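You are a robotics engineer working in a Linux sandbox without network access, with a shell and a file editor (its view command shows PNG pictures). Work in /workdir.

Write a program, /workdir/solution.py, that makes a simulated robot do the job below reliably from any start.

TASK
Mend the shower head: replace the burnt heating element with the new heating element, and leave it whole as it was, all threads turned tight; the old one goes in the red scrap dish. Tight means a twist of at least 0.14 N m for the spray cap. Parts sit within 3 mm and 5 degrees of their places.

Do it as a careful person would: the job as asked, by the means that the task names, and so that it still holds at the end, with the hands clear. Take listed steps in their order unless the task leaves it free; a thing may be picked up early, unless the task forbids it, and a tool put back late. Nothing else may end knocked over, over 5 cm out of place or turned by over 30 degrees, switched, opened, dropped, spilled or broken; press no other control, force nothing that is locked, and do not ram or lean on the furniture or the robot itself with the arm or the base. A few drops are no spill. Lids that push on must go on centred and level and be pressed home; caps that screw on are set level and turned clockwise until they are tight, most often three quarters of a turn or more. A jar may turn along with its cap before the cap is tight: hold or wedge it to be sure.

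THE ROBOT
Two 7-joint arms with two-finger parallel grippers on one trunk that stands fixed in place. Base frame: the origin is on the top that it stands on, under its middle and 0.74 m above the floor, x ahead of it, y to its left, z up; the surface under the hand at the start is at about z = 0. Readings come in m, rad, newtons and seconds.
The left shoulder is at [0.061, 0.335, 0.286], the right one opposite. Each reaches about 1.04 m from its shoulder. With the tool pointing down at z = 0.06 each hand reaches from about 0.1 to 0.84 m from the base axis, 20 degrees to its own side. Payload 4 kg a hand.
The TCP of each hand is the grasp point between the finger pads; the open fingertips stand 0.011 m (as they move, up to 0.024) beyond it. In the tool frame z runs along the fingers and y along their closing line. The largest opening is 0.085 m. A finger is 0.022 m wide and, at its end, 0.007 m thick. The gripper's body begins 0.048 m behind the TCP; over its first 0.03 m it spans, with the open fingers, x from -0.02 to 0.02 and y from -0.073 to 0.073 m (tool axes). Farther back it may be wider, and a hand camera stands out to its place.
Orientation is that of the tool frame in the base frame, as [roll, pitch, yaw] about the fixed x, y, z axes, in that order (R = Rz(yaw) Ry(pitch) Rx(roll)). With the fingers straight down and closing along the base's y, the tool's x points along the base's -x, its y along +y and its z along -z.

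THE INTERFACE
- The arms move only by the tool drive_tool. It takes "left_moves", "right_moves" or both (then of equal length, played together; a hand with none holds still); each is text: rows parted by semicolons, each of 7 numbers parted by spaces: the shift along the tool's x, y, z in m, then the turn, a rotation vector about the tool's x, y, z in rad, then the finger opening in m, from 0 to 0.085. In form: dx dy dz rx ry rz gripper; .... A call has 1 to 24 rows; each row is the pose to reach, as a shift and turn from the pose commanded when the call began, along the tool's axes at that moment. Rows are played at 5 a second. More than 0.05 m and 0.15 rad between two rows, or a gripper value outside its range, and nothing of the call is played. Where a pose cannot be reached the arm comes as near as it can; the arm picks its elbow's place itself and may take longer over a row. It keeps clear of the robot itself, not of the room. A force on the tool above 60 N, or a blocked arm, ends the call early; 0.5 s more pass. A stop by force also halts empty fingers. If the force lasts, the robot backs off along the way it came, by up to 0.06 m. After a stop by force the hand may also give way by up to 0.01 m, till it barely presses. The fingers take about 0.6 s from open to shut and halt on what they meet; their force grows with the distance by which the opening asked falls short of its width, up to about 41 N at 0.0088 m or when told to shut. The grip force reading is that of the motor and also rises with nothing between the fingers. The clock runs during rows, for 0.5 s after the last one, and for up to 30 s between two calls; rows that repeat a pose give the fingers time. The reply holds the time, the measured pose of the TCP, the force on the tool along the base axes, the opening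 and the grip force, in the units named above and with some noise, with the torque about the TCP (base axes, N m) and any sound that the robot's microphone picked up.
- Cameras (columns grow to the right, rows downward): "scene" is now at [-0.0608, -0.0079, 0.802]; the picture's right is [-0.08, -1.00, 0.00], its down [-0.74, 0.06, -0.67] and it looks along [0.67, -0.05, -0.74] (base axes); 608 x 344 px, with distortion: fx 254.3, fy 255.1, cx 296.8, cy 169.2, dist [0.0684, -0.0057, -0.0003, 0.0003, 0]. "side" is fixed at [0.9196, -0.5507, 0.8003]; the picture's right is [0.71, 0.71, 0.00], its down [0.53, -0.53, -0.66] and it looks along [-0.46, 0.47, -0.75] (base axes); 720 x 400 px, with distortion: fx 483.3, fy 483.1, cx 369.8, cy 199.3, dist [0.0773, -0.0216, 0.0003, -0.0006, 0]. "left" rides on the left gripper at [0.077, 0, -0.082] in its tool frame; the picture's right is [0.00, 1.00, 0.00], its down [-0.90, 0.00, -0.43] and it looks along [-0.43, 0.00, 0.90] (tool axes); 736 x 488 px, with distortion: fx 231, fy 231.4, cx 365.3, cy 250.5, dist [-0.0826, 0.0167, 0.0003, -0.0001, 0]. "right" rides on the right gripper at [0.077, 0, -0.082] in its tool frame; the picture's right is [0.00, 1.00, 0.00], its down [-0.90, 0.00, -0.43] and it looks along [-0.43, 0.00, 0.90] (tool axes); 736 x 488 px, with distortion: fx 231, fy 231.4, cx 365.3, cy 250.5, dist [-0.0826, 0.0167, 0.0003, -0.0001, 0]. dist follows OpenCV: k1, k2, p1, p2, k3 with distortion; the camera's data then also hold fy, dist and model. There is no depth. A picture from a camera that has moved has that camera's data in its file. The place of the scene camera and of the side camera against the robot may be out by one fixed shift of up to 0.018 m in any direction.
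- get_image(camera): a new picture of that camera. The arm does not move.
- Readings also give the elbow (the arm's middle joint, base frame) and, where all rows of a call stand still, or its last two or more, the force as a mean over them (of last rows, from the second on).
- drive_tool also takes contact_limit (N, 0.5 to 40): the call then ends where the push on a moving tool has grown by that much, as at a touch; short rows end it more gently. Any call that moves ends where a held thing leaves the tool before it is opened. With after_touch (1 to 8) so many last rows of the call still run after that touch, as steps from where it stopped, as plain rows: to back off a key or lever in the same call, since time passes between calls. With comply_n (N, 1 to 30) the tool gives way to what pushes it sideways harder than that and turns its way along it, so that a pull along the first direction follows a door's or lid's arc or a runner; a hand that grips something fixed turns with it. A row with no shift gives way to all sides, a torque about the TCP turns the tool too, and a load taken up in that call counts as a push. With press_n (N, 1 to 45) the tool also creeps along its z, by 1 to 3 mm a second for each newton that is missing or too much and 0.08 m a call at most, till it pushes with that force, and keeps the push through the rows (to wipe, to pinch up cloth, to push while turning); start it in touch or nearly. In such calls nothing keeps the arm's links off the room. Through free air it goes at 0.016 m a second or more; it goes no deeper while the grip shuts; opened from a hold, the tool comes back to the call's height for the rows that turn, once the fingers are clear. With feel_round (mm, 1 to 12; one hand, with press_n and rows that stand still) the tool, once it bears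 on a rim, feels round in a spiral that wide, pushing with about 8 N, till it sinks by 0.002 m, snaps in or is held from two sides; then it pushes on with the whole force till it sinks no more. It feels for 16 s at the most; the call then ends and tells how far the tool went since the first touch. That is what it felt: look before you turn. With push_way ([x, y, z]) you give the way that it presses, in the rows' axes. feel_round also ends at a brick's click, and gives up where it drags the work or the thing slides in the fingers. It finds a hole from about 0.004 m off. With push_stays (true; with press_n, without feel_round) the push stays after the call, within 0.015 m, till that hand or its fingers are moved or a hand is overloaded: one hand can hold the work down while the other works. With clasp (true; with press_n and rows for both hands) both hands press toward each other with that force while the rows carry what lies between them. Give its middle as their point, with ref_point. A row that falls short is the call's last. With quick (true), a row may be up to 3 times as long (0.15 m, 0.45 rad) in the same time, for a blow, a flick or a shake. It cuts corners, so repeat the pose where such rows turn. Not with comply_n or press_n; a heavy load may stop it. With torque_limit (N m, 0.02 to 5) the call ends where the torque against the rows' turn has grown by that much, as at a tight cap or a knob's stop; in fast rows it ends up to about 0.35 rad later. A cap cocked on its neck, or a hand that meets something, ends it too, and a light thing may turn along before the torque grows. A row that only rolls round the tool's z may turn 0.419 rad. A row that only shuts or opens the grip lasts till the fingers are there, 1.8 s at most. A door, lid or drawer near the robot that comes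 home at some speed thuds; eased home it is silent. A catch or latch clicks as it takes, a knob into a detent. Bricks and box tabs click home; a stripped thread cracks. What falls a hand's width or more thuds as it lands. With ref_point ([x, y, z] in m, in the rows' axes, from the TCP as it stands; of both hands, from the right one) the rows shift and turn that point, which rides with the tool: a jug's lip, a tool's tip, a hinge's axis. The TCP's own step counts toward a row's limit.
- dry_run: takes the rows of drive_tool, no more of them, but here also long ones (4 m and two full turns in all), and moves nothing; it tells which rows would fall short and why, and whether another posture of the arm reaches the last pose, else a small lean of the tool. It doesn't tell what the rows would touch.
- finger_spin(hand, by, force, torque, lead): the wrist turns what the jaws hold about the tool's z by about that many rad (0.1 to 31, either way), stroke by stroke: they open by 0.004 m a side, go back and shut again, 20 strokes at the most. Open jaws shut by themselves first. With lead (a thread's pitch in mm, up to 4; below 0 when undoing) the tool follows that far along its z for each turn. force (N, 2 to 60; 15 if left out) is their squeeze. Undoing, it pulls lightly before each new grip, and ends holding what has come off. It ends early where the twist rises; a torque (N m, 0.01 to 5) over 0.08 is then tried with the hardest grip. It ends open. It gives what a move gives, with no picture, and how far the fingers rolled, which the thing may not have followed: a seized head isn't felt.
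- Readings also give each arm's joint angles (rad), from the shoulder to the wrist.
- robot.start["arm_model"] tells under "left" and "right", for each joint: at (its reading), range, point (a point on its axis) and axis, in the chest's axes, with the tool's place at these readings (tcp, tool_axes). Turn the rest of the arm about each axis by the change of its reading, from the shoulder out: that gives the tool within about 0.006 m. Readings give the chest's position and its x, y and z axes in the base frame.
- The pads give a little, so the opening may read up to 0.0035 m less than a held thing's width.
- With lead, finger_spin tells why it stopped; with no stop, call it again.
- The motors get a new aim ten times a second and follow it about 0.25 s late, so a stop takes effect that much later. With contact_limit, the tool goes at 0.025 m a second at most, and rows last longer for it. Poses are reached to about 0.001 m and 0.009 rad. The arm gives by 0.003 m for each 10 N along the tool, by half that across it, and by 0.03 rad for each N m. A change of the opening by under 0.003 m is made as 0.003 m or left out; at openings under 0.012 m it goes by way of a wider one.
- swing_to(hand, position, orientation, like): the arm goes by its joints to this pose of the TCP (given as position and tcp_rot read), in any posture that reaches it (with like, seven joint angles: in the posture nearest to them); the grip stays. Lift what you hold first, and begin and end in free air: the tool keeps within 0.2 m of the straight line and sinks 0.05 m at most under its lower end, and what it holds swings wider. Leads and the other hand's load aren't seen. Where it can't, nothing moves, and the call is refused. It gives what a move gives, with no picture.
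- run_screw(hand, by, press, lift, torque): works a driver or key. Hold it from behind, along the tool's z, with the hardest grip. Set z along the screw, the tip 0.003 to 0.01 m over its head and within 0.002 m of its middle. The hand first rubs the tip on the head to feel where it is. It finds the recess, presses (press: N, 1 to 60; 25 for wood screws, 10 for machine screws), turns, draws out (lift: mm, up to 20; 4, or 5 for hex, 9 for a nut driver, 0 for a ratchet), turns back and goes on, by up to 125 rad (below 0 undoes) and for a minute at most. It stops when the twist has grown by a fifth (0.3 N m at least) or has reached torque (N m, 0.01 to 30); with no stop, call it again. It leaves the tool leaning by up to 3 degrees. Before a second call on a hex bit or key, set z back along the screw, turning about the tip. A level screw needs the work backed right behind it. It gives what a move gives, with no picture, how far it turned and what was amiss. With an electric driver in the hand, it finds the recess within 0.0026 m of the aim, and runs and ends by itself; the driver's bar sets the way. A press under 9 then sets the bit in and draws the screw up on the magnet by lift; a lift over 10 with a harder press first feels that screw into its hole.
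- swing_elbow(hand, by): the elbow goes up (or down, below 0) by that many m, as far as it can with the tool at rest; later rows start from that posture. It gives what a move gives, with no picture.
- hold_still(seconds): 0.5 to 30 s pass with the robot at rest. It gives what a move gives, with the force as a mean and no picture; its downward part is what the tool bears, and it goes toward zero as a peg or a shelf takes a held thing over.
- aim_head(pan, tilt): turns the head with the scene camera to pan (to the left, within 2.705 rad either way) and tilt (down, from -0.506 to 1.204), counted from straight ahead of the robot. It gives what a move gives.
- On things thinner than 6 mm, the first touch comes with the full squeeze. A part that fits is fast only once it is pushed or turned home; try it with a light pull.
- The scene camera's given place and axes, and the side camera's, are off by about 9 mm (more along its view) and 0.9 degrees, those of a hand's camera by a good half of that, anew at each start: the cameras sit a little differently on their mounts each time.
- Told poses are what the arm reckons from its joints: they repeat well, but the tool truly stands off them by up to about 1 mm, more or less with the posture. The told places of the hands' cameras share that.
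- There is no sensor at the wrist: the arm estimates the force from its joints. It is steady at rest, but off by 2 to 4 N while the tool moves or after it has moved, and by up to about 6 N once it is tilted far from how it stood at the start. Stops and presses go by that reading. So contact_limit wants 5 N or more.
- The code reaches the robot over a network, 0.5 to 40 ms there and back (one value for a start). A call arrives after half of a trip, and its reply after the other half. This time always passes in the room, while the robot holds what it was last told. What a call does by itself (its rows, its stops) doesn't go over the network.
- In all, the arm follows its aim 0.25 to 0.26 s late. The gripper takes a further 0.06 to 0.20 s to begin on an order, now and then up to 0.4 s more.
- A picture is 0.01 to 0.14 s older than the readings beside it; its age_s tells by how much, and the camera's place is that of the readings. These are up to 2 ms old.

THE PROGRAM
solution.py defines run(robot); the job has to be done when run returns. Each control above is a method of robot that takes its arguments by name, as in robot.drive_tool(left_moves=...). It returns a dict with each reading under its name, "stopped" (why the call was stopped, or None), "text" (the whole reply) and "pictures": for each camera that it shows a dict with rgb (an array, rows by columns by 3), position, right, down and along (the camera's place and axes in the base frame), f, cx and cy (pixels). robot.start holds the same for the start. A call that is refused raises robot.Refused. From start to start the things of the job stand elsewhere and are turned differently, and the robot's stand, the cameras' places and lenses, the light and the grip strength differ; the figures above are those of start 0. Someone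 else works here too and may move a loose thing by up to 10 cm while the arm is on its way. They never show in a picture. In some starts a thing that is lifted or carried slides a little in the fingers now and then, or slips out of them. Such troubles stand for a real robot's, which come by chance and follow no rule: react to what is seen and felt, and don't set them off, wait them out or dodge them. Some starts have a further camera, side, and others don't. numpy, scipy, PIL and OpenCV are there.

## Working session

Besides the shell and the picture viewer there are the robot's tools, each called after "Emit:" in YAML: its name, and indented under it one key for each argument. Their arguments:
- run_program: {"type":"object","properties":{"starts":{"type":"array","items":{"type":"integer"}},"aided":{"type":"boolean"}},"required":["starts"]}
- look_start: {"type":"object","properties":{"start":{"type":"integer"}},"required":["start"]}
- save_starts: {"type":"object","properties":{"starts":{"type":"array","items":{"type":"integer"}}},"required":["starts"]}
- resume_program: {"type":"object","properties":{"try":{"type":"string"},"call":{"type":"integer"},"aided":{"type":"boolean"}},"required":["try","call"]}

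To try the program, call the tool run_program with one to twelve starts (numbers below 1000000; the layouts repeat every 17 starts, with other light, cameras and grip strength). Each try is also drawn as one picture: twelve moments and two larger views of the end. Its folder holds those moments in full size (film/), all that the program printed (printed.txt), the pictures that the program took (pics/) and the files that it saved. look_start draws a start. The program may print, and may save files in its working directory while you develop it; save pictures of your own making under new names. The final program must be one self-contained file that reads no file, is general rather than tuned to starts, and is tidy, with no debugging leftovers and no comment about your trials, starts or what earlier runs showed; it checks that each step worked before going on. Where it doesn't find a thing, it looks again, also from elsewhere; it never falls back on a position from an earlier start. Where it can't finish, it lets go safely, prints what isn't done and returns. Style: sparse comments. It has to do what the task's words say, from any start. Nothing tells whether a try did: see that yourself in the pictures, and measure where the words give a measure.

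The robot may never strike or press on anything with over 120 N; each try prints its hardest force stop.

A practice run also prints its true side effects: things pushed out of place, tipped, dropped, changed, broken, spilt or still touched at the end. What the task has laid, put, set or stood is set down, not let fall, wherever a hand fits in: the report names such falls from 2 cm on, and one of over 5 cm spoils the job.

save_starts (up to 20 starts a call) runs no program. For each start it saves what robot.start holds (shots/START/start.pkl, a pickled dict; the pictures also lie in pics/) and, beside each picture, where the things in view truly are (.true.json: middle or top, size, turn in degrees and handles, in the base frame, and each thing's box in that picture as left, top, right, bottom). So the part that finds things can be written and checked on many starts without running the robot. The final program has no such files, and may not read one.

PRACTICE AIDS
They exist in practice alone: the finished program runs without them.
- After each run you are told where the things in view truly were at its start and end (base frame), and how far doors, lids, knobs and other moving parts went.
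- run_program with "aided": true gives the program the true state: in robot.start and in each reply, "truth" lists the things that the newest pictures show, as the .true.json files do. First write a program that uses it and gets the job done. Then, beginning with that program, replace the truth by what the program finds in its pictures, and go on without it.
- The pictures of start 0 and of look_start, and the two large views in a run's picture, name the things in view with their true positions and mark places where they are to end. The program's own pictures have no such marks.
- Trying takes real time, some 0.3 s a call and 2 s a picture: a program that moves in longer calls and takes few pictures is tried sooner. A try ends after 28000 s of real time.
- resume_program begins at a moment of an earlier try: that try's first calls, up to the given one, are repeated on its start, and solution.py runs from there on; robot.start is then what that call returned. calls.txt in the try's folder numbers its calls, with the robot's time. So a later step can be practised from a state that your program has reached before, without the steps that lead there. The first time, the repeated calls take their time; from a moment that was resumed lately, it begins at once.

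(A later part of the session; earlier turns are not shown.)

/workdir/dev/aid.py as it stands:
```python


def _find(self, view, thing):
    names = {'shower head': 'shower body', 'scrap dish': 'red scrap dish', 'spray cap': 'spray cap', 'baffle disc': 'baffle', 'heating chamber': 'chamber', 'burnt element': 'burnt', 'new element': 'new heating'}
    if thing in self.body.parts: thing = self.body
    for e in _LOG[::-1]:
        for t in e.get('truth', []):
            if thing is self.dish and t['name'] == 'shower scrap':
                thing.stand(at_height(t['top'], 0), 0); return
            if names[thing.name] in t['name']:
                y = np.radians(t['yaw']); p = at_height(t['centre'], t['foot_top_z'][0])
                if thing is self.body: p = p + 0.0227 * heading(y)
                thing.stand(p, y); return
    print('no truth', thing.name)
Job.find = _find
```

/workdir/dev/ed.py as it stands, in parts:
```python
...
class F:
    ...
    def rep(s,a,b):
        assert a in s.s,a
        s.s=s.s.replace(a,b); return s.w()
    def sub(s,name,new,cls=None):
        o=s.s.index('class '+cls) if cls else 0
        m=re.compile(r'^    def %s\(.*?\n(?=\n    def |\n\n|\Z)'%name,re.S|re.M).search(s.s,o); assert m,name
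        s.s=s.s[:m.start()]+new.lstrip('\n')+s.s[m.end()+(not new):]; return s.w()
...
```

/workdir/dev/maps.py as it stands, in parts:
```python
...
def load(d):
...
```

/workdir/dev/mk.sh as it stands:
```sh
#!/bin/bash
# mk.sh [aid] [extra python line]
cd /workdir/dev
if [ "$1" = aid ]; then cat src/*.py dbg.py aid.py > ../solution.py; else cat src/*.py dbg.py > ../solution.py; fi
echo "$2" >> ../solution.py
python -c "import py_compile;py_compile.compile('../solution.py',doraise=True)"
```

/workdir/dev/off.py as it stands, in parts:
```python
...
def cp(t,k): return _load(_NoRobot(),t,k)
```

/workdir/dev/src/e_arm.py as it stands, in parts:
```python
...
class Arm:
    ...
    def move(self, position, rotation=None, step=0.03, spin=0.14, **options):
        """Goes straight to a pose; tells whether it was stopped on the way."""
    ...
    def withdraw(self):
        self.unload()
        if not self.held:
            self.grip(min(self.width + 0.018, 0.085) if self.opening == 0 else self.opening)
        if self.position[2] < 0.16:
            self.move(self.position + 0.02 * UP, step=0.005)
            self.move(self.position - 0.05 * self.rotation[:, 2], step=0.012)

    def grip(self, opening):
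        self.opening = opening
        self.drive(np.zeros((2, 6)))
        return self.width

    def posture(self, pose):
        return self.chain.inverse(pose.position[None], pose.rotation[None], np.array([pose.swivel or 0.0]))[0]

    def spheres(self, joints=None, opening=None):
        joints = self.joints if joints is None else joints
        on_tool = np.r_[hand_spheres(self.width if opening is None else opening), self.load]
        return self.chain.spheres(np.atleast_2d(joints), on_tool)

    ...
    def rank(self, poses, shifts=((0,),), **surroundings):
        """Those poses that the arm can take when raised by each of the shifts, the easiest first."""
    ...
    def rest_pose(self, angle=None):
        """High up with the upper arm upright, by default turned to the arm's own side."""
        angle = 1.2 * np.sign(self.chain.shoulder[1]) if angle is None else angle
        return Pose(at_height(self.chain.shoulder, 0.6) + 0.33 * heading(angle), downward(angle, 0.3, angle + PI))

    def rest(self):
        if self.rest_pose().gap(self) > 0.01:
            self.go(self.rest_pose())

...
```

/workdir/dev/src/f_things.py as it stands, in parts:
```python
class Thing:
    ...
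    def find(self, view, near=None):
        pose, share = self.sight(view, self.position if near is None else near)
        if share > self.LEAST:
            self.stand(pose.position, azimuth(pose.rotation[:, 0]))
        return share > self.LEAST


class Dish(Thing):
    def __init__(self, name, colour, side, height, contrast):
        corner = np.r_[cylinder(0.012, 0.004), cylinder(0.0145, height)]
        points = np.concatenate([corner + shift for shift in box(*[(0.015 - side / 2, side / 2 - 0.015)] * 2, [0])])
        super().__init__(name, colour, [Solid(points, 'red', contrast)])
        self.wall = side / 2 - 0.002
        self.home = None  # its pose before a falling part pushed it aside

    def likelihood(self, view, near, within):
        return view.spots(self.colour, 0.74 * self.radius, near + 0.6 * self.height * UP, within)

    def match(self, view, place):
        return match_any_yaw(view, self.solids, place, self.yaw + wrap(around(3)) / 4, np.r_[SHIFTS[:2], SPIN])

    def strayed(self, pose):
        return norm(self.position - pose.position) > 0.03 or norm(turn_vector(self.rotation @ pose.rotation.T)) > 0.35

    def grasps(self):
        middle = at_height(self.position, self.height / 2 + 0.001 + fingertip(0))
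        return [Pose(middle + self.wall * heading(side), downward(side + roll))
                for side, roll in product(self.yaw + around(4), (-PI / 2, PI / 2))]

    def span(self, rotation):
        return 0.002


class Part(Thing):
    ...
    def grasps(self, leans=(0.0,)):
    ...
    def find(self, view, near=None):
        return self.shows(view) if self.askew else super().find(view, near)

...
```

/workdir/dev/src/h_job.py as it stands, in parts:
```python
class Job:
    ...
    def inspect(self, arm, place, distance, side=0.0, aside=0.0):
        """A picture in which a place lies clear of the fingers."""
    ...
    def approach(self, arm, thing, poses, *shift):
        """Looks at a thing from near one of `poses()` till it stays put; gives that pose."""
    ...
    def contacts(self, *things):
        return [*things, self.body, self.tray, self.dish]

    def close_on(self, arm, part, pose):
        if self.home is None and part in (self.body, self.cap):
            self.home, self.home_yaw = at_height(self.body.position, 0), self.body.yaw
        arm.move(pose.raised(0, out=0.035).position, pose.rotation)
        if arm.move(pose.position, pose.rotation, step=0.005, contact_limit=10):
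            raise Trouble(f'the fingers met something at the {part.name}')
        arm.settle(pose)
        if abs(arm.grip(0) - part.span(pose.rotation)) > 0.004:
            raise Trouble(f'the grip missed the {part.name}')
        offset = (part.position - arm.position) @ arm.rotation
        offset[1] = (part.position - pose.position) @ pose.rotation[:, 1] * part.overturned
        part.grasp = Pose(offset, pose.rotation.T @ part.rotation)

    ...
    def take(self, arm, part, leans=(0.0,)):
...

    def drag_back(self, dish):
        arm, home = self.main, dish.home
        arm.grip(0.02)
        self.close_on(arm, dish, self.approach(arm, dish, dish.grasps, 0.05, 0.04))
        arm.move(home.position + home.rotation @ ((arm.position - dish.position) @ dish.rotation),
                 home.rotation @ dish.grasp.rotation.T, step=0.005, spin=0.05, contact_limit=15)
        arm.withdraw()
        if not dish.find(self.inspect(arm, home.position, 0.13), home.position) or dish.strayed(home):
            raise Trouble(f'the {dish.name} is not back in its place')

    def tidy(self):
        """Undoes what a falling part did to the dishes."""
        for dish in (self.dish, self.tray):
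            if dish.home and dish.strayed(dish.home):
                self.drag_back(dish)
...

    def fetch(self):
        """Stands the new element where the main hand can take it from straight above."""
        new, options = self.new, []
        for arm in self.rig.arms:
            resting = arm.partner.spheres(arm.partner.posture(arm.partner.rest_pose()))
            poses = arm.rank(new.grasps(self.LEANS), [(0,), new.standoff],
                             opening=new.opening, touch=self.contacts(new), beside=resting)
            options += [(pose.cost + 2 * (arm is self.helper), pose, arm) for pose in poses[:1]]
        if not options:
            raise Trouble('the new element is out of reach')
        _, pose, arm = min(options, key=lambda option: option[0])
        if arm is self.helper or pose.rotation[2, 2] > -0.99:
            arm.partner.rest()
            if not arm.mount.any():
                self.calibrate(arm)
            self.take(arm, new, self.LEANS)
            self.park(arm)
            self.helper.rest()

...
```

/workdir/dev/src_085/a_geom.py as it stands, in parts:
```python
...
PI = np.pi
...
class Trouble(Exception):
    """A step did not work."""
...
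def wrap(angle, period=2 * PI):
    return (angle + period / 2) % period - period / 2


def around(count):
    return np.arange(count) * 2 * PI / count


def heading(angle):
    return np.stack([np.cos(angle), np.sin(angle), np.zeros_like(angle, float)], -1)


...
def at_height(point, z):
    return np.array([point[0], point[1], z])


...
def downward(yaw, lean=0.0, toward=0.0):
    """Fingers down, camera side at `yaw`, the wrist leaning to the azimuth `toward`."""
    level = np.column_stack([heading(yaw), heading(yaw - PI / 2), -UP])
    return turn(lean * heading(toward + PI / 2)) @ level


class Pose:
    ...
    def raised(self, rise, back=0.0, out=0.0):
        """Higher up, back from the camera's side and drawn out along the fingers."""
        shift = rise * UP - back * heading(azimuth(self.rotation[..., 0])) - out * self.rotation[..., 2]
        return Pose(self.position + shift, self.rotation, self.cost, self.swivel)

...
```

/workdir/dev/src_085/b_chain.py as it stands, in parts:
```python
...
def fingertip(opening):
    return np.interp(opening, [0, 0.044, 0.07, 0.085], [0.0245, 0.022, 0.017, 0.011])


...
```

```bash
cd /workdir/dev && cat ed.py && python - <<'EOF'
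from ed import *
f=F('f')
f.rep('''        middle = at_height(self.position, self.height / 2 + 0.001 + fingertip(0))
        return [Pose(middle + self.wall * heading(side), downward(side + roll))
                for side, roll in product(self.yaw + around(4), (-PI / 2, PI / 2))]
''','''        """On its wall, near a corner."""
        poses, middle = [], at_height(self.position, 0.65 * self.height)
        for side, roll, lean in product(self.yaw + around(4), (-PI / 2, PI / 2), (0, 0.5, -0.5)):
            tip = middle + self.wall * heading(side) - 0.018 * heading(side + roll)
            poses.append(Pose(tip, downward(side + roll, lean, side - roll), abs(lean)).raised(0, out=fingertip(0)))
        return poses
''')
h=F('h')
h.rep('''        arm, home = self.main, dish.home
        arm.grip(0.02)
''','''        home, within_reach = dish.home, self.main.rank(dish.grasps(), opening=0.02, touch=self.contacts())
        arm = self.main if within_reach else self.helper
        arm.partner.rest()
        arm.grip(0.02)
''')
h.rep('''            raise Trouble(f'the {dish.name} is not back in its place')
''','''            raise Trouble(f'the {dish.name} is not back in its place')
        self.helper.rest()
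''')
EOF
cat > m17.py <<'EOF'
from off import *
for t in ('087_start292','087_start290','087_start291'):
    J=cp(t,14)
    for dish in (J.dish,J.tray):
        print(t,dish.name,[len(a.rank(dish.grasps(),[(0,),(0.05,0.04)],opening=0.02,touch=J.contacts(),beside=a.partner.spheres(a.partner.posture(a.partner.rest_pose())))) for a in (J.main,J.helper)])
EOF
python m17.py; ./mk.sh x "_RESUME=('087_start292',13); _STAGE=_shove('dish')"
```

```text
import re
class F:
    def __init__(s,n):
        import glob
        s.f=glob.glob('/workdir/dev/src/%s_*.py'%n)[0]; s.s=open(s.f).read()
    def rep(s,a,b):
        assert a in s.s,a
        s.s=s.s.replace(a,b); return s.w()
    def sub(s,name,new,cls=None):
        o=s.s.index('class '+cls) if cls else 0
        m=re.compile(r'^    def %s\(.*?\n(?=\n    def |\n\n|\Z)'%name,re.S|re.M).search(s.s,o); assert m,name
        s.s=s.s[:m.start()]+new.lstrip('\n')+s.s[m.end()+(not new):]; return s.w()
    def w(s): open(s.f,'w').write(s.s); return s
087_start292 scrap dish [62, 59]
087_start292 tray [17, 53]
087_start290 scrap dish [25, 44]
087_start290 tray [25, 31]
087_start291 scrap dish [63, 60]
087_start291 tray [14, 34]
```

Emit:
resume_program:
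  try: "087_start292"
  call: 437

```text
start 292: the program ran to its end; ended at 930 s after 99 calls; force stops 0; side effects: none; picture: runs/089_start292/film.png
truly, at the start (base frame, m): shower body middle [0.534, -0.041, 0.033], turned 24.0 degrees; new heating element middle [0.663, 0.177, 0.026], turned 49.0 degrees; spray cap middle [0.555, -0.032, 0.084], turned 24.0 degrees; shower scrap top [0.375, -0.134, 0.004], turned 45.0 degrees; shower leaflet middle [0.32, 0.283, 0.133], turned 39.0 degrees; red scrap dish middle [0.375, -0.134, 0.013], turned 45.0 degrees; small green tray middle [0.663, 0.177, 0.006], turned 49.0 degrees
truly, at the end (base frame, m): shower body middle [0.534, -0.04, 0.033], turned 23.0 degrees; spray cap middle [0.555, -0.031, 0.084], turned 19.0 degrees; burnt heating element middle [0.372, -0.133, 0.026], turned 4.0 degrees; shower scrap top [0.374, -0.133, 0.004], turned 45.0 degrees; guava middle [0.062, 0.859, 0.395], turned -45.0 degrees; guava middle [-0.018, 0.811, 0.395], turned -45.0 degrees; syrup box flap middle [-0.008, 0.974, 0.46], turned to 4.0 degrees (shut 0.0, open 150.0); medicine box middle [-0.055, 0.928, 0.404], turned 43.0 degrees; syrup box middle [-0.008, 0.973, 0.409], turned 47.0 degrees; small syrup bottle middle [-0.008, 0.973, 0.407], turned 47.0 degrees
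truly, parts that move: syrup box flap turns from 0 (shut) to 150 (open) degrees: 4 at the start, 4 to 4 on the way, 4 at the end
shove [ 0.3737 -0.134   0.    ] -> [ 0.4005 -0.1987  0.    ] room 0.056768544577020234
None shoved 18 [ 0.4005 -0.1985  0.    ] -18.69428272632454
checked 28 [ 0.4014 -0.1997  0.    ] -19.1526489624292 [ 0.3737 -0.134   0.    ]
   > 40 go/swing/order stopped (right hand): the held thing left the tool; the commanded pose is now the measured one
  T@40 put_back/set_down/go/swing/order
Trouble: the shower head slipped out.
cpu 64
```

View /workdir/runs/089_start292/film.png

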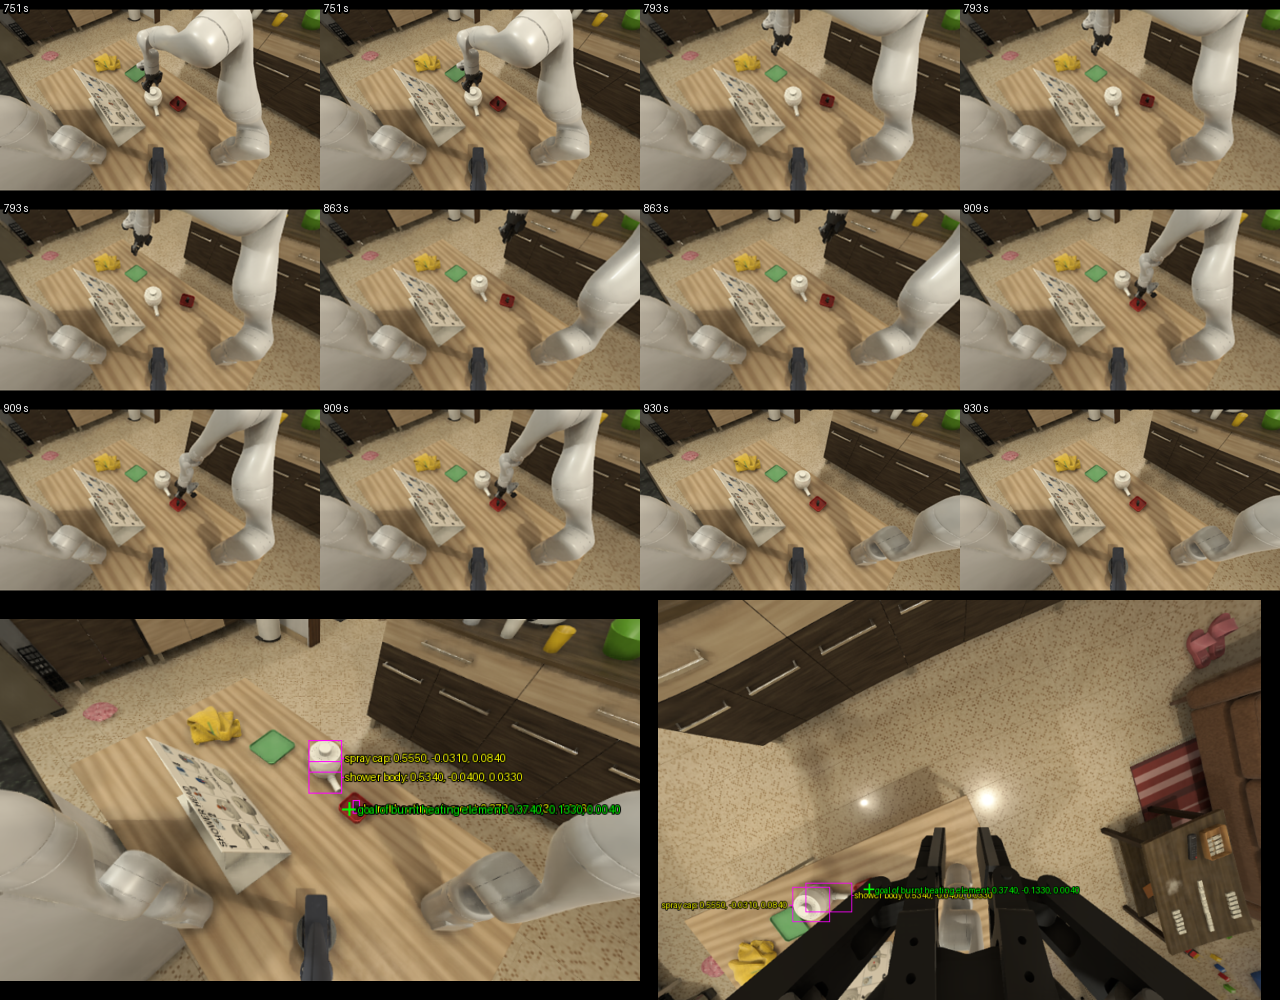

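```bash
cd /workdir/dev; ./mk.sh x "_RESUME=('087_start290',13); _STAGE=lambda j:(_shove('dish')(j),_shove('tray',-0.6,0.06)(j))"
```

```text
(no output)
```

Emit:
resume_program:
  try: "087_start290"
  call: 391

```text
start 290: the program ran to its end; ended at 1028 s after 305 calls; force stops 0; side effects: none; picture: runs/090_start290/film.png
truly, at the start (base frame, m): shower body middle [0.237, 0.089, 0.033], turned 75.0 degrees; new heating element middle [0.234, 0.324, 0.026], turned 68.0 degrees; spray cap middle [0.243, 0.111, 0.084], turned 75.0 degrees; shower scrap top [0.169, -0.114, 0.004], turned 90.0 degrees; red scrap dish middle [0.169, -0.114, 0.013], turned 90.0 degrees; small green tray middle [0.234, 0.324, 0.006], turned 68.0 degrees
truly, at the end (base frame, m): shower body middle [0.239, 0.095, 0.033], turned 81.0 degrees; new heating element middle [0.242, 0.117, 0.058], turned 81.0 degrees; spray cap middle [0.242, 0.117, 0.084], turned 82.0 degrees; burnt heating element middle [0.169, -0.111, 0.026], turned 67.0 degrees; shower scrap top [0.168, -0.113, 0.004], turned 90.0 degrees
row 3: the arm would meet the robot's body; short by 0.005 m and 0.0 rad)
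None shoved 88 [0.1875 0.3715 0.    ] 33.54297439917048
   > 91 withdraw/move/order right hand out of reach, approached as far as the arm can: row 1 (row 1: the arm would meet the other arm; short by 0.006 m and 0.0 rad)
checked 102 [0.187  0.3717 0.    ] 34.11593219430131 [0.2295 0.3273 0.    ]
  T@138 tidy/drag_back
Trouble: the tray is not back in its place.
   > 163 drag_back/move/order right hand out of reach, approached as far as the arm can: row 6 (row 6: joint 4 at its end (1 is at the shoulder); short by 0.004 m and 0.0
   > 166 withdraw/move/order right hand out of reach, approached as far as the arm can: row 4 (row 4: joint 4 at its end (1 is at the shoulder); short by 0.011 m and 0.0
  T@168 tidy/drag_back
Trouble: the tray is not back in its place.
   > 193 drag_back/move/order right hand out of reach, approached as far as the arm can: row 9 (row 9: joint 4 at its end (1 is at the shoulder); short by 0.004 m and 0.0
   > 196 withdraw/move/order right hand out of reach, approached as far as the arm can: row 4 (row 4: joint 4 at its end (1 is at the shoulder); short by 0.011 m and 0.0
  T@198 tidy/drag_back
Trouble: the tray is not back in its place.
   > 221 drag_back/move/order right hand out of reach, approached as far as the arm can: row 10 (row 10: joint 4 at its end (1 is at the shoulder); short by 0.005 m and 0
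   > 224 withdraw/move/order right hand out of reach, approached as far as the arm can: row 4 (row 4: joint 4 at its end (1 is at the shoulder); short by 0.011 m and 0.0
  T@226 tidy/drag_back
Trouble: the tray is not back in its place.
   > 251 drag_back/move/order right hand out of reach, approached as far as the arm can: row 9 (row 9: joint 4 at its end (1 is at the shoulder); short by 0.005 m and 0.0
   > 254 withdraw/move/order right hand out of reach, approached as far as the arm can: row 4 (row 4: joint 4 at its end (1 is at the shoulder); short by 0.011 m and 0.0
  T@256 tidy/drag_back
Trouble: the tray is not back in its place.
   > 277 drag_back/move/order right hand out of reach, approached as far as the arm can: row 8 (row 8: joint 4 at its end (1 is at the shoulder); short by 0.004 m and 0.0
   > 280 withdraw/move/order right hand out of reach, approached as far as the arm can: row 4 (row 4: joint 4 at its end (1 is at the shoulder); short by 0.011 m and 0.0
  T@282 tidy/drag_back
Trouble: the tray is not back in its place.
GAVE UP tidy up
cpu 7
```

```bash
cd /workdir/dev && cut -c1-190 ../runs/090_start290/printed.txt | head -24; cat lg.py | head -20; python lg.py 90 290 122 140 2>&1 | cut -c1-220 | head -40
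```

```text
shove [ 0.1688 -0.1128  0.    ] -> [ 0.1193 -0.1623  0.    ] room 0.05712711555034638
   > 10 drag_back/move/order right hand out of reach, approached as far as the arm can: row 12 (row 12: joint 4 at its end (1 is at the shoulder); short by 0.004 m and 0
None shoved 15 [ 0.1293 -0.1524  0.    ] 19.75228707319461
checked 24 [ 0.1266 -0.1492  0.    ] 20.32524486832543 [ 0.1688 -0.1128  0.    ]
shove [0.2295 0.3273 0.    ] -> [0.1871 0.3697 0.    ] room 0.17735883936395588
REFUSED swing_to swing_to was refused (it found no way there; nothing moved)
REFUSED swing_to swing_to was refused (it found no way there; nothing moved)
REFUSED swing_to swing_to was refused (it found no way there; nothing moved)
REFUSED swing_to swing_to was refused (it found no way there; nothing moved)
Trouble: swing_to was refused (it found no way there; nothing moved).
   > 41 withdraw/move/order right hand out of reach, approached as far as the arm can: row 4 (row 4: the arm would meet the other arm; short by 0.011 m and 0.0 rad)
REFUSED swing_to swing_to was refused (it found no way there; nothing moved)
REFUSED swing_to swing_to was refused (it found no way there; nothing moved)
REFUSED swing_to swing_to was refused (it found no way there; nothing moved)
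REFUSED swing_to swing_to was refused (it found no way there; nothing moved)
   > 87 go/move/order right hand out of reach, approached as far as the arm can: row 3 (row 3: the arm would meet the robot's body; short by 0.005 m and 0.0 rad)
None shoved 88 [0.1875 0.3715 0.    ] 33.54297439917048
   > 91 withdraw/move/order right hand out of reach, approached as far as the arm can: row 1 (row 1: the arm would meet the other arm; short by 0.006 m and 0.0 rad)
checked 102 [0.187  0.3717 0.    ] 34.11593219430131 [0.2295 0.3273 0.    ]
  T@138 tidy/drag_back
Trouble: the tray is not back in its place.
   > 163 drag_back/move/order right hand out of reach, approached as far as the arm can: row 6 (row 6: joint 4 at its end (1 is at the shoulder); short by 0.004 m and 0.0
   > 166 withdraw/move/order right hand out of reach, approached as far as the arm can: row 4 (row 4: joint 4 at its end (1 is at the shoulder); short by 0.011 m and 0.0
  T@168 tidy/drag_back
import sys
from util import *
from scipy.spatial.transform import Rotation
SH={'shower body':'B','spray cap':'C','baffle disc':'D','heating chamber':'H','burnt heating element':'O','new heating element':'N','red scrap dish':'R','small green tray':'T'}
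def state(e):
    o={}
    for t in e.get('truth',[]):
        if t['name'] in SH:
            p=np.array([*t['centre'][:2],t['foot_top_z'][0]]);y=np.radians(t['yaw'])
            if t['name']=='shower body': p[:2]+=.0227*np.array([np.cos(y),np.sin(y)])
            o[SH[t['name']]]=(*np.round(p*1000).astype(int).tolist(),int(t['yaw']),int(t.get('tilt',0)))
    return o
if __name__=='__main__':
  r,s=int(sys.argv[1]),int(sys.argv[2]);a=int(sys.argv[3]) if len(sys.argv)>3 else 0;b=int(sys.argv[4]) if len(sys.argv)>4 else 9999
  only=sys.argv[5] if len(sys.argv)>5 else ''
  S,L=log(r,s);prev={}
  for k,e in enumerate(L,1):
    A=e['args'];side=A.get('hand') or A.get('camera') or ('left' if 'left_moves' in A else 'right')
    if side=='scene': side='right'
    st=state(e);ch=' '.join('%s%s'%(n,str(v).replace(' ','')) for n,v in st.items() if prev.get(n)!=v);prev.update(st)
122 772 go/swing/order r 176.7 92.7 185.6 y50 w20.8 F-0,-0,-1   
123 774 go/swing/order r 177.1 283.5 82.2 y34 w20.8 F0,-1,-1   
124 774 approach/look/look r 177.1 283.5 82.2 y34 w20.8 F0,-1,-1   
125 775 close_on/move/order r 211.8 303.0 66.8 y34 w20.8 F-2,-1,-0   
126 777 close_on/move/order r 211.1 304.2 33.2 y34 w20.8 F1,-1,1   
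127 778 settle/move/order r 212.3 303.9 31.7 y34 w20.8 F1,0,0   
128 778 settle/move/order r 210.9 304.0 32.9 y34 w20.8 F0,0,-0   
129 779 settle/move/order r 210.9 304.0 31.7 y34 w20.8 F0,0,-0   
130 780 settle/move/order r 212.2 303.9 33.0 y34 w20.8 F0,-0,-1   
131 781 settle/move/order r 210.8 304.1 32.0 y34 w20.8 F0,-0,-1   
132 782 close_on/grip/order r 211.1 304.5 32.1 y34 w2.9 F0,-1,-1   
133 786 drag_back/move/order r 285.5 285.4 32.0 y68 w2.9 F-2,0,-2   
134 787 withdraw/grip/order r 285.5 285.4 32.0 y68 w20.8 F-2,0,-2   
135 788 withdraw/move/order r 285.3 285.7 52.1 y68 w20.8 F-2,-2,-2   
136 790 withdraw/move/order r 285.3 285.5 101.9 y68 w20.8 F-1,0,-1   
137 791 go/move/order r 215.0 269.0 130.3 y75 w20.8 F-1,-0,-2   
138 791 inspect/look/look r 215.0 269.0 130.3 y75 w20.8 F-1,-0,-2   
139 792 withdraw/grip/order r 215.2 269.1 129.8 y75 w20.8 F-1,0,-2   
140 794 withdraw/move/order r 215.0 269.6 150.3 y75 w20.8 F-0,-1,-4   
```

```bash
cd /workdir/dev && cat film.py; python film.py 090_start290 86 200; python - <<'EOF'
import pickle,numpy as np
np.set_printoptions(precision=4,suppress=True)
for n in pickle.load(open('/workdir/runs/090_start290/notes.pkl','rb')): print(*n)
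EOF
```

```text
from util import *
import os,sys
d='/workdir/runs/%s/'%sys.argv[1]; a,b=map(int,sys.argv[2:4])
fs=[f for f in sorted(glob.glob(d+'pics/*.png')) if '/000_' not in f]
calls=[l.split() for l in open(d+'calls.txt') if 'get_image' in l][-len(fs):]
ims=[]
for f,c in zip(fs,calls):
    if a<=int(c[0])<=b:
        im=np.array(Image.open(f).convert('RGB').resize((392,260))); cv2.putText(im,c[0]+' '+os.path.basename(f)[:-4]+' %.2f %.2f %.2f'%tuple(json.load(open(f[:-4]+'.json'))['position']),(2,14),0,.5,(255,255,0)); ims.append(im)
mont(ims[::int(sys.argv[4]) if sys.argv[4:] else 1],4)
4 sight scrap dish [ 0.169  -0.1141  0.    ] -0.005257555773639938 0.402402 0
15 sight scrap dish [ 0.1293 -0.1524  0.    ] 0.3447424442263601 0.4702494 0
21 sight scrap dish [ 0.1266 -0.1492  0.    ] 0.35474244422636003 0.478163 0
24 sight tray [0.2295 0.3273 0.    ] 1.1940341197759907 0.45368022 0
28 sight tray [0.2336 0.3244 0.    ] 1.1840341197759905 0.40955296 0
46 sight scrap dish [ 0.1279 -0.1501  0.    ] 0.3031436686280612 0.41913587 0
49 sight tray [0.2028 0.345  0.    ] 0.6094353441776916 0.16540648 0
51 sight tray [0.186  0.3711 0.    ] 0.5954353441776915 0.5300659 0
55 sight tray [0.1885 0.3706 0.    ] 0.5914353441776915 0.28509048 0
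69 sight tray [0.1859 0.3703 0.    ] 0.5854353441776916 0.38831615 0
72 sight tray [0.1867 0.3693 0.    ] 0.5854353441776916 0.32557434 0
88 sight tray [0.1875 0.3715 0.    ] 0.5854353441776916 0.4059241 0
97 sight scrap dish [ 0.1276 -0.1504  0.    ] 0.3547424442263598 0.44403642 0
100 sight tray [0.2015 0.35   0.    ] 0.5744353441776917 0.19673607 0
102 sight tray [0.187  0.3717 0.    ] 0.5954353441776916 0.52603084 0
108 sight scrap dish [ 0.1291 -0.1517  0.    ] 0.3447424442263598 0.4495061 0
119 sight scrap dish [ 0.1683 -0.1121  0.    ] -0.013856331371939182 0.49130753 0
124 sight tray [0.1885 0.3705 0.    ] 0.5914353441776916 0.35699844 0
138 sight tray [0.2281 0.3277 0.    ] -0.38216343142060727 0.37748736 0
146 sight scrap dish [ 0.1661 -0.1097  0.    ] -0.0028563313719392166 0.48344478 0
149 sight tray [0.2278 0.3287 0.    ] -0.3801634314206073 0.4734204 0
153 sight tray [0.2292 0.328  0.    ] -0.3841634314206073 0.30426934 0
168 sight tray [0.2228 0.3232 0.    ] -0.5327622070189062 0.40199023 0
176 sight scrap dish [ 0.1651 -0.1099  0.    ] 0.005143668628060781 0.48602155 0
179 sight tray [0.2194 0.3246 0.    ] -0.5367622070189062 0.47604412 0
183 sight tray [0.2237 0.3227 0.    ] -0.5327622070189062 0.33646747 0
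198 sight tray [0.2225 0.3233 0.    ] -0.5227622070189062 0.38050315 0
206 sight scrap dish [ 0.1656 -0.1092  0.    ] 0.017143668628060778 0.49989843 0
209 sight tray [0.2205 0.3251 0.    ] -0.5047622070189063 0.4783615 0
213 sight tray [0.223  0.3231 0.    ] -0.5257622070189062 0.445606 0
226 sight tray [0.2235 0.3241 0.    ] -0.4861634314206075 0.39474237 0
234 sight scrap dish [ 0.1678 -0.1099  0.    ] -0.0038563313719392357 0.48797742 0
237 sight tray [0.2208 0.3263 0.    ] -0.48416343142060747 0.49330077 0
241 sight tray [0.2242 0.3243 0.    ] -0.4881634314206075 0.30779618 0
256 sight tray [0.2244 0.3229 0.    ] -0.4781634314206076 0.42057034 0
264 sight scrap dish [ 0.1659 -0.1084  0.    ] -0.003856331371939235 0.4521971 0
267 sight tray [0.2221 0.3248 0.    ] -0.4741634314206076 0.4896379 0
271 sight tray [0.2248 0.3225 0.    ] -0.48416343142060747 0.32207063 0
282 sight tray [0.2225 0.3236 0.    ] -0.5191634314206075 0.40849122 0
290 sight scrap dish [ 0.1657 -0.1095  0.    ] 0.004143668628060764 0.4817973 0
293 sight tray [0.221  0.3252 0.    ] -0.5015646558223088 0.46784118 0Traceback (most recent call last):
  File "/workdir/dev/film.py", line 10, in <module>
    mont(ims[::int(sys.argv[4]) if sys.argv[4:] else 1],4)
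    ~~~~^^^^^^^^^^^^^^^^^^^^^^^^^^^^^^^^^^^^^^^^^^^^^^^^^^
  File "/workdir/dev/util.py", line 12, in mont
    w=max(i.width for i in ims);h=max(i.height for i in ims)
ValueError: max() iterable argument is empty
```

View /workdir/v/a.png

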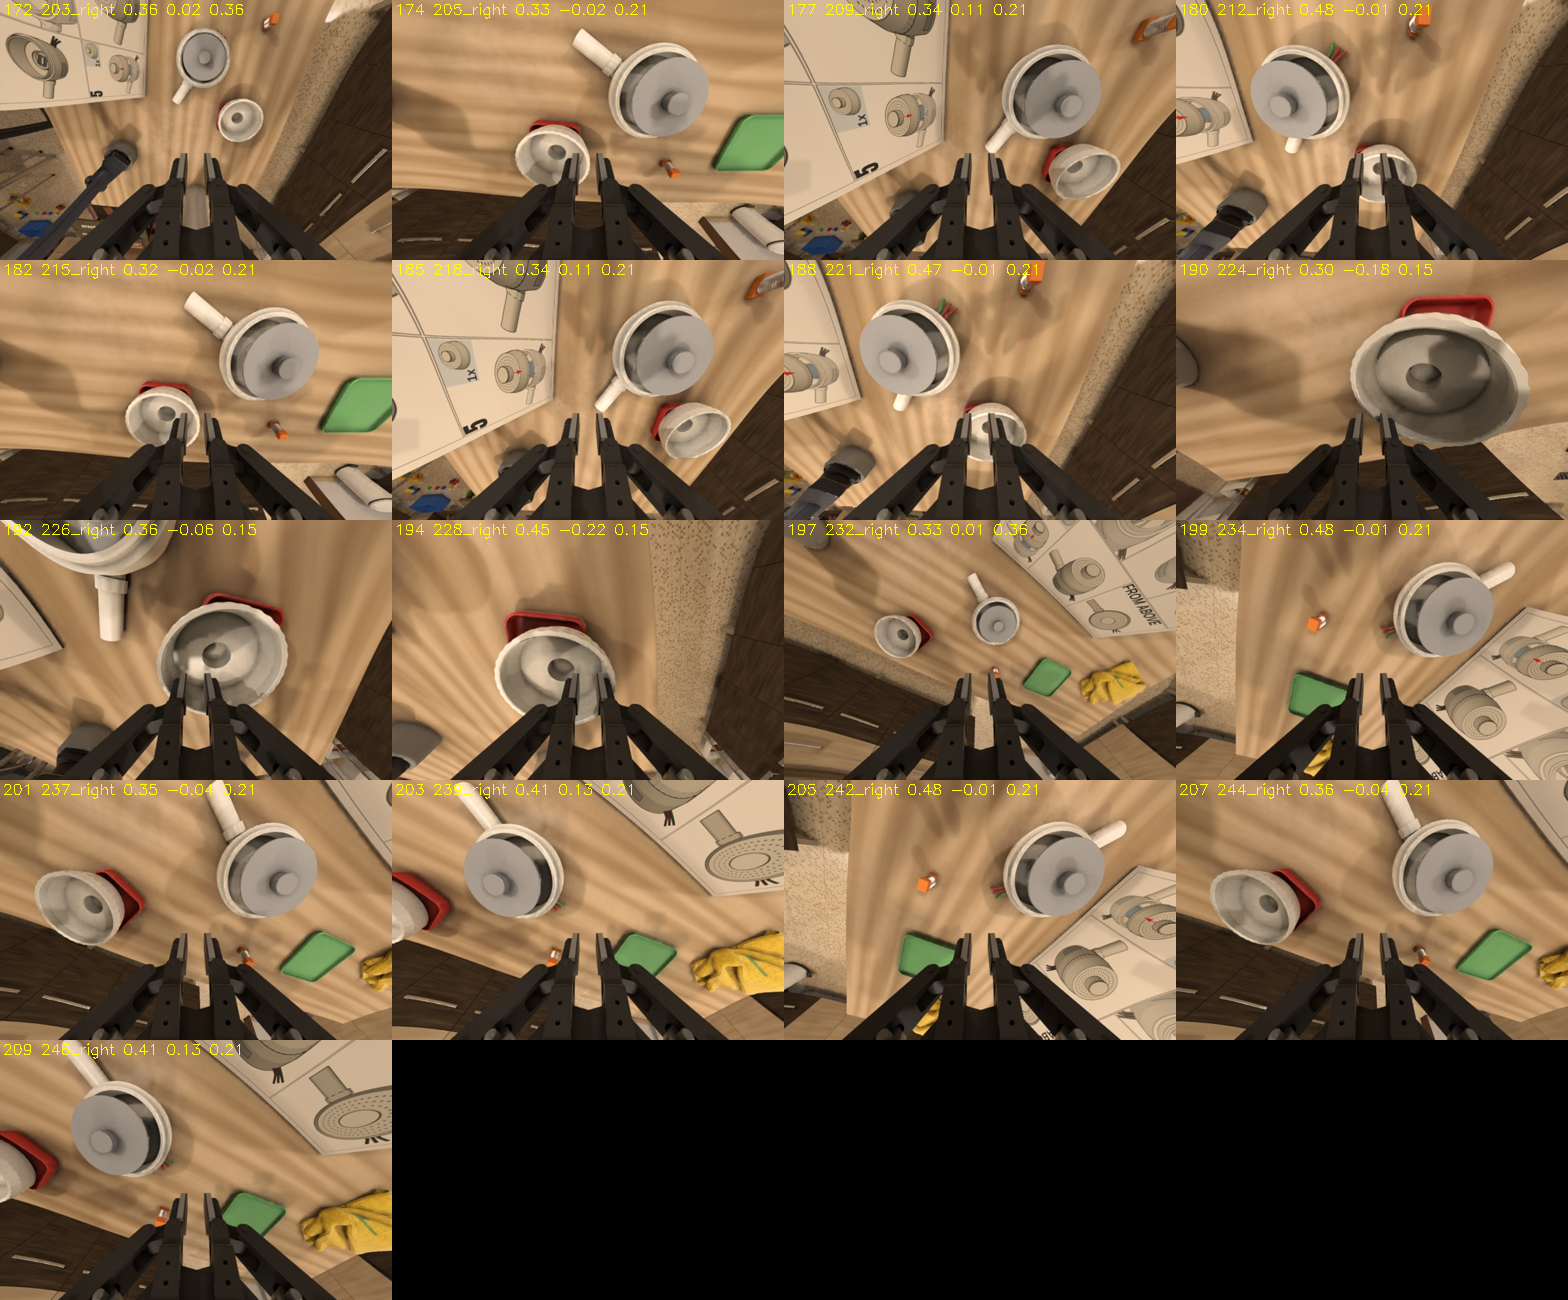

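```bash
cd /workdir/dev && python - <<'EOF'
from ed import *
f=F('f')
f.rep('''class Dish(Thing):
    def __init__''','''class Dish(Thing):
    opening, standoff = 0.02, (0.05, 0.04)

    def __init__''')
f.rep('''        self.home = None  # its pose before a falling part pushed it aside

''','''        self.home = None  # its pose before a falling part pushed it aside

    def stand(self, position, yaw):
        super().stand(position, self.yaw + wrap(yaw - self.yaw, PI / 2))

''')
h=F('h')
h.sub('drag_back','''
    def drag_back(self, dish):
        home, (_, arm) = dish.home, self.handiest(dish, dish.grasps(), 0)
        arm.partner.rest()
        arm.grip(dish.opening)
        self.close_on(arm, dish, self.approach(arm, dish, dish.grasps, *dish.standoff))
        arm.move(home.position + home.rotation @ ((arm.position - dish.position) @ dish.rotation),
                 home.rotation @ dish.grasp.rotation.T, step=0.005, spin=0.05, contact_limit=15)
        dish.position, dish.rotation = home.position, arm.rotation @ dish.grasp.rotation
        arm.withdraw()
        if not dish.find(self.inspect(arm, home.position, 0.13)) or dish.strayed(home):
            raise Trouble(f'the {dish.name} is not back in its place')
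        self.helper.rest()
''')
h.rep('''    def fetch(self):
        """Stands the new element where the main hand can take it from straight above."""
        new, options = self.new, []
        for arm in self.rig.arms:
            resting = arm.partner.spheres(arm.partner.posture(arm.partner.rest_pose()))
            poses = arm.rank(new.grasps(self.LEANS), [(0,), new.standoff],
                             opening=new.opening, touch=self.contacts(new), beside=resting)
            options += [(pose.cost + 2 * (arm is self.helper), pose, arm) for pose in poses[:1]]
        if not options:
            raise Trouble('the new element is out of reach')
        _, pose, arm = min(options, key=lambda option: option[0])
''','''    def fetch(self):
        """Stands the new element where the main hand can take it from straight above."""
        pose, arm = self.handiest(self.new, self.new.grasps(self.LEANS), 2)
''')
h.rep('self.take(arm, new, self.LEANS)','self.take(arm, self.new, self.LEANS)')
h.rep('''    def close_on(self, arm, part, pose):''','''    def handiest(self, thing, grasps, handicap):
        """The easiest grasp with its arm; the helper's costs count so much higher."""
        options = []
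        for arm in self.rig.arms:
            resting = arm.partner.spheres(arm.partner.posture(arm.partner.rest_pose()))
            poses = arm.rank(grasps, [(0,), thing.standoff],
                             opening=thing.opening, touch=self.contacts(thing), beside=resting)
            options += [(pose.cost + handicap * (arm is self.helper), pose, arm) for pose in poses[:1]]
        if not options:
            raise Trouble(f'the {thing.name} is out of reach')
        return min(options, key=lambda option: option[0])[1:]

    def close_on(self, arm, part, pose):''')
EOF
./mk.sh x "_RESUME=('087_start290',13); _STAGE=lambda j:(_shove('dish')(j),_shove('tray',-0.6,0.06)(j))"
```

```text
(no output)
```

Emit:
resume_program:
  try: "087_start290"
  call: 391

```text
start 290: the program ran to its end; ended at 1316 s after 438 calls; force stops 0; side effects: none; picture: runs/091_start290/film.png
truly, at the start (base frame, m): shower body middle [0.237, 0.089, 0.033], turned 75.0 degrees; new heating element middle [0.234, 0.324, 0.026], turned 68.0 degrees; spray cap middle [0.243, 0.111, 0.084], turned 75.0 degrees; shower scrap top [0.169, -0.114, 0.004], turned 90.0 degrees; red scrap dish middle [0.169, -0.114, 0.013], turned 90.0 degrees; small green tray middle [0.234, 0.324, 0.006], turned 68.0 degrees
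truly, at the end (base frame, m): shower body middle [0.239, 0.095, 0.033], turned 81.0 degrees; spray cap middle [0.242, 0.117, 0.084], turned 82.0 degrees; burnt heating element middle [0.169, -0.112, 0.026], turned 68.0 degrees; shower scrap top [0.169, -0.114, 0.004], turned 90.0 degrees
 nothing moved)
REFUSED swing_to swing_to was refused (it found no way there; nothing moved)
Trouble: swing_to was refused (it found no way there; nothing moved).
   > 251 withdraw/move/order right hand out of reach, approached as far as the arm can: row 4 (row 4: the arm would meet the other arm; short by 0.009 m and 0.0 rad)
REFUSED swing_to swing_to was refused (it found no way there; nothing moved)
REFUSED swing_to swing_to was refused (it found no way there; nothing moved)
REFUSED swing_to swing_to was refused (it found no way there; nothing moved)
REFUSED swing_to swing_to was refused (it found no way there; nothing moved)
Trouble: swing_to was refused (it found no way there; nothing moved).
   > 283 withdraw/move/order right hand out of reach, approached as far as the arm can: row 3 (row 3: the arm would meet the other arm; short by 0.004 m and 0.0 rad)
REFUSED swing_to swing_to was refused (it found no way there; nothing moved)
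REFUSED swing_to swing_to was refused (it found no way there; nothing moved)
REFUSED swing_to swing_to was refused (it found no way there; nothing moved)
REFUSED swing_to swing_to was refused (it found no way there; nothing moved)
REFUSED swing_to swing_to was refused (it found no way there; nothing moved)
REFUSED swing_to swing_to was refused (it found no way there; nothing moved)
REFUSED swing_to swing_to was refused (it found no way there; nothing moved)
REFUSED swing_to swing_to was refused (it found no way there; nothing moved)
Trouble: swing_to was refused (it found no way there; nothing moved).
   > 331 withdraw/move/order right hand out of reach, approached as far as the arm can: row 5 (row 5: the arm would meet the other arm; short by 0.012 m and 0.0 rad)
REFUSED swing_to swing_to was refused (it found no way there; nothing moved)
REFUSED swing_to swing_to was refused (it found no way there; nothing moved)
REFUSED swing_to swing_to was refused (it found no way there; nothing moved)
REFUSED swing_to swing_to was refused (it found no way there; nothing moved)
   > 373 go/move/order right hand out of reach, approached as far as the arm can: row 3 (row 3: the arm would meet the robot's body; short by 0.004 m and 0.0 rad)
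None shoved 374 [0.1877 0.3696 0.    ] 32.8644382104046
   > 377 withdraw/move/order right hand out of reach, approached as far as the arm can: row 1 (row 1: the arm would meet the other arm; short by 0.01 m and 0.0 rad)
checked 387 [0.1866 0.3718 0.    ] 32.72951463618453 [0.2308 0.3266 0.    ]
cpu 11
```

```bash
cd /workdir/dev && grep -v REFUSED ../runs/091_start290/printed.txt | cut -c1-170 | head -20; python lg.py 91 290 22 48 2>&1 | cut -c1-120; sed -n 1,92p src/b_chain.py
```

```text
shove [ 0.1688 -0.1128  0.    ] -> [ 0.1193 -0.1623  0.    ] room 0.05712711555034638
  T@22 drag_back/approach/search
Trouble: the scrap dish is not in sight.
  T@48 drag_back/approach/search
Trouble: the scrap dish is not in sight.
  T@74 drag_back/approach/search
Trouble: the scrap dish is not in sight.
  T@100 drag_back/approach/search
Trouble: the scrap dish is not in sight.
  T@126 drag_back/approach/search
Trouble: the scrap dish is not in sight.
  T@152 drag_back/approach/search
Trouble: the scrap dish is not in sight.
the scrap dish is not in sight shoved 152 [ 0.1688 -0.1128  0.    ] -0.30123575638420685
checked 167 [ 0.1661 -0.1106  0.    ] 1.1654660461007882 None
shove [0.2308 0.3266 0.    ] -> [0.1884 0.3691 0.    ] room 0.17634420662103922
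Trouble: swing_to was refused (it found no way there; nothing moved).
   > 189 withdraw/move/order right hand out of reach, approached as far as the arm can: row 1 (row 1: the arm would meet the other arm; short by 0.01 m and 0.0 rad)
Trouble: swing_to was refused (it found no way there; nothing moved).
   > 221 withdraw/move/order right hand out of reach, approached as far as the arm can: row 5 (row 5: the arm would meet the other arm; short by 0.011 m and 0.0 rad)
22 653 inspect/look/look l 233.4 -128.5 144.9 y170 w19.5 F0,0,1   
23 654 withdraw/grip/order r 179.3 -637.4 600.3 y-69 w61.9 F-1,0,-1   
24 655 withdraw/grip/order l 233.4 -128.7 145.5 y170 w19.5 F0,0,1   
25 657 withdraw/move/order l 233.9 -128.7 165.1 y170 w19.5 F0,2,-1   
26 659 withdraw/move/order l 232.7 -128.8 214.4 y170 w19.5 F0,1,-0   
27 661 go/swing/order l 459.4 53.3 319.4 y-125 w19.5 F-0,0,2   
28 663 go/swing/order l 518.0 328.7 423.1 y-61 w19.5 F1,1,-1   
29 666 go/swing/order l 394.7 558.1 518.2 y3 w19.5 F1,1,1   
30 668 go/swing/order l 179.4 637.1 599.9 y69 w19.5 F1,1,1   
31 669 drag_back/grip/order l 179.5 637.2 599.9 y69 w19.5 F1,1,1   
32 671 go/swing/order l 421.7 568.9 494.2 y6 w19.5 F1,2,0   
33 674 go/swing/order l 560.7 317.9 366.2 y-56 w19.5 F-0,1,-0   
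34 677 go/swing/order l 485.3 17.7 227.5 y-118 w19.5 F1,2,0   
35 679 go/swing/order l 225.8 -155.4 90.2 y180 w19.5 F3,1,1   
36 679 approach/look/look l 225.8 -155.4 90.2 y180 w19.5 F3,1,1   
37 686 go/swing/order l 154.1 -54.3 280.1 y-76 w19.5 F2,-0,0   
38 686 inspect/look/look l 154.1 -54.3 280.1 y-76 w19.5 F2,-0,0   
39 688 go/swing/order l 154.4 -48.6 144.8 y-76 w19.5 F1,1,3   
40 688 inspect/look/look l 154.4 -48.6 144.8 y-76 w19.5 F1,1,3   
41 695 go/swing/order l 122.4 -150.2 279.6 y38 w19.5 F3,2,-1   
42 695 inspect/look/look l 122.4 -150.2 279.6 y38 w19.5 F3,2,-1   
43 697 go/swing/order l 116.4 -154.5 144.6 y38 w19.5 F2,1,2   
44 697 inspect/look/look l 116.4 -154.5 144.6 y38 w19.5 F2,1,2   
45 710 go/swing/order l 227.8 -124.3 279.8 y169 w19.5 F1,1,-1   
46 710 inspect/look/look l 227.8 -124.3 279.8 y169 w19.5 F1,1,-1   
47 712 go/swing/order l 232.8 -128.5 144.6 y169 w19.5 F2,2,2   
48 712 inspect/look/look l 232.8 -128.5 144.6 y169 w19.5 F2,2,2   
class Chain:
    """Kinematics of one arm, for many postures at once."""

    def __init__(self, start, side):
        model = start['arm_model'][side]
        chest, origin = np.array(start['chest axes']), np.array(start['chest position'])
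        self.at, self.limits = np.array(model['at']), np.array(model['range'])
        self.points = model['point'] @ chest + origin
        self.axes = model['axis'] @ chest
        self.tcp = model['tcp'] @ chest + origin
        self.tool = turn(turn_vector((model['tool_axes'] @ chest).T))
        tcp, self.straight, points, axes = (v[0] for v in self.forward(np.zeros((1, 7))))
        self.shoulder = at_height(points[0], points[1, 2])
        self.signs = np.sign(axes.sum(1))
        self.lengths = np.diff([*points[1::2, 2], tcp[2]])
        self.offsets = np.diff(points[[0, 2, 5], 1])

    def forward(self, joints):
        rotation, shift = np.tile(np.eye(3), (len(joints), 1, 1)), 0
        points, axes = [], []
        for point, axis, angle in zip(self.points, self.axes, (joints - self.at).T):
            points.append(rotation @ point + shift)
            axes.append(rotation @ axis)
            rotation = rotation @ turn(np.outer(angle, axis))
            shift = points[-1] - rotation @ point
        return rotation @ self.tcp + shift, rotation @ self.tool, np.stack(points, 1), np.stack(axes, 1)

    def inverse(self, position, rotation, swivel):
        """Elbow-up postures with the upper arm rolled by `swivel`; NaN where there is none."""
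        (upper, fore, hand), (side, back) = self.lengths, self.offsets
        wrist = position - hand * rotation[:, :, 2] - self.shoulder
        cos, sin = np.cos(swivel), np.sin(swivel)
        rest = (wrist ** 2).sum(1) - upper ** 2 - fore ** 2 - side ** 2 - back ** 2 - 2 * side * back * cos
        bend = rest / (2 * fore * np.hypot(upper, side * sin))
        elbow = np.arccos(bend.clip(-1, 1)) + np.arctan2(side * sin, upper)
        out = fore * np.sin(elbow)
        across = side + out * sin + back * cos
        ahead = np.sqrt(((wrist[:, :2] ** 2).sum(1) - across ** 2).clip(0))
        pitch = np.arctan2(ahead, wrist[:, 2]) - np.arctan2(out * cos - back * sin, upper + fore * np.cos(elbow))
        first = np.column_stack([azimuth(wrist) - np.arctan2(across, ahead), pitch, swivel])
        forearm = Rotation.from_euler('ZYZ', first).as_matrix() @ turn(np.outer(elbow, [0, 1, 0]))
        m = forearm.transpose(0, 2, 1) @ rotation @ self.straight.T
        last = [azimuth(m[:, :, 2]), np.arccos(m[:, 2, 2].clip(-1, 1)), np.arctan2(m[:, 2, 1], -m[:, 2, 0])]
        joints = wrap(np.column_stack([first, elbow, *last]) * self.signs)
        joints[(abs(bend) > 1) | (ahead == 0)] = np.nan
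        return joints

    def rolled(self, joints, step, count):
        """The postures that the drive passes while it turns the tool about the vertical."""
        path = [joints]
        for _ in range(count):
            tcp, _, points, axes = self.forward(path[-1])
            jacobian = np.dstack([np.cross(axes, tcp[:, None] - points), axes])
            path.append(path[-1] + np.linalg.pinv(jacobian)[:, 5] * step)
        return np.concatenate(path)

    def pieces(self, a, b):
        """Cuts a joint move into nearly straight pieces, as the robot takes another way where one bows far."""
        tcp = self.forward(np.linspace(a, b, 9))[0]
        bow = norm(tcp - np.linspace(tcp[0], tcp[-1], 9), axis=1).max()
        return np.linspace(a, b, int(np.sqrt(bow / 0.025)) + 2)[1:]

    def slack(self, joints):
        """Angle to the nearest joint limit, stretched elbow or straight wrist."""
        free = np.minimum(joints - self.limits[:, 0], self.limits[:, 1] - joints).min(1)
        return np.nan_to_num(np.min([free, 1.4 - joints[:, 1], joints[:, 3] - 0.3, joints[:, 5] - 0.2], 0), nan=-1)

    def spheres(self, joints, on_tool):
        """Centres and radii of spheres that cover the arm, from its post to the tool."""
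        tcp, rotation, points, axes = self.forward(joints)
        shoulder, elbow, wrist = points[:, 1], points[:, 3], points[:, 5]
        post = [at_height(self.shoulder, z) for z in (0.03, 0.08, 0.13, 0.18, 0.23)]
        links = [(np.broadcast_to(centre, tcp.shape), 0.05) for centre in post]
        bulge = 0.028 * np.sign(self.offsets[0]) * axes[:, 1]
        links += [(shoulder - 0.6 * bulge, 0.05)]
        links += [(shoulder + k * (elbow - shoulder) + bulge, 0.048) for k in np.linspace(0, 0.24, 5)]
        links += [(shoulder + k * (elbow - shoulder), 0.055) for k in np.linspace(0.34, 0.87, 5)]
        links += [(elbow + k * axes[:, 3], 0.052) for k in (-0.026, 0.026)]
        links += [(elbow + k * (wrist - elbow), 0.05) for k in (0.2, 0.4, 0.6, 0.8)]
        links += [(wrist + k * axes[:, 5], 0.043) for k in (-0.02, 0.02)]
        hand = tcp[:, None] + on_tool[:, :3] @ rotation.transpose(0, 2, 1)
        centres = np.concatenate([np.stack([c for c, _ in links], 1), hand], 1)
        return centres, np.r_[[r for _, r in links], on_tool[:, 3]]


SHOULDER, UPPER_ARM, ELBOW, HAND = 6, 11, 16, 24  # where these groups of spheres begin


def fingertip(opening):
    return np.interp(opening, [0, 0.044, 0.07, 0.085], [0.0245, 0.022, 0.017, 0.011])
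```

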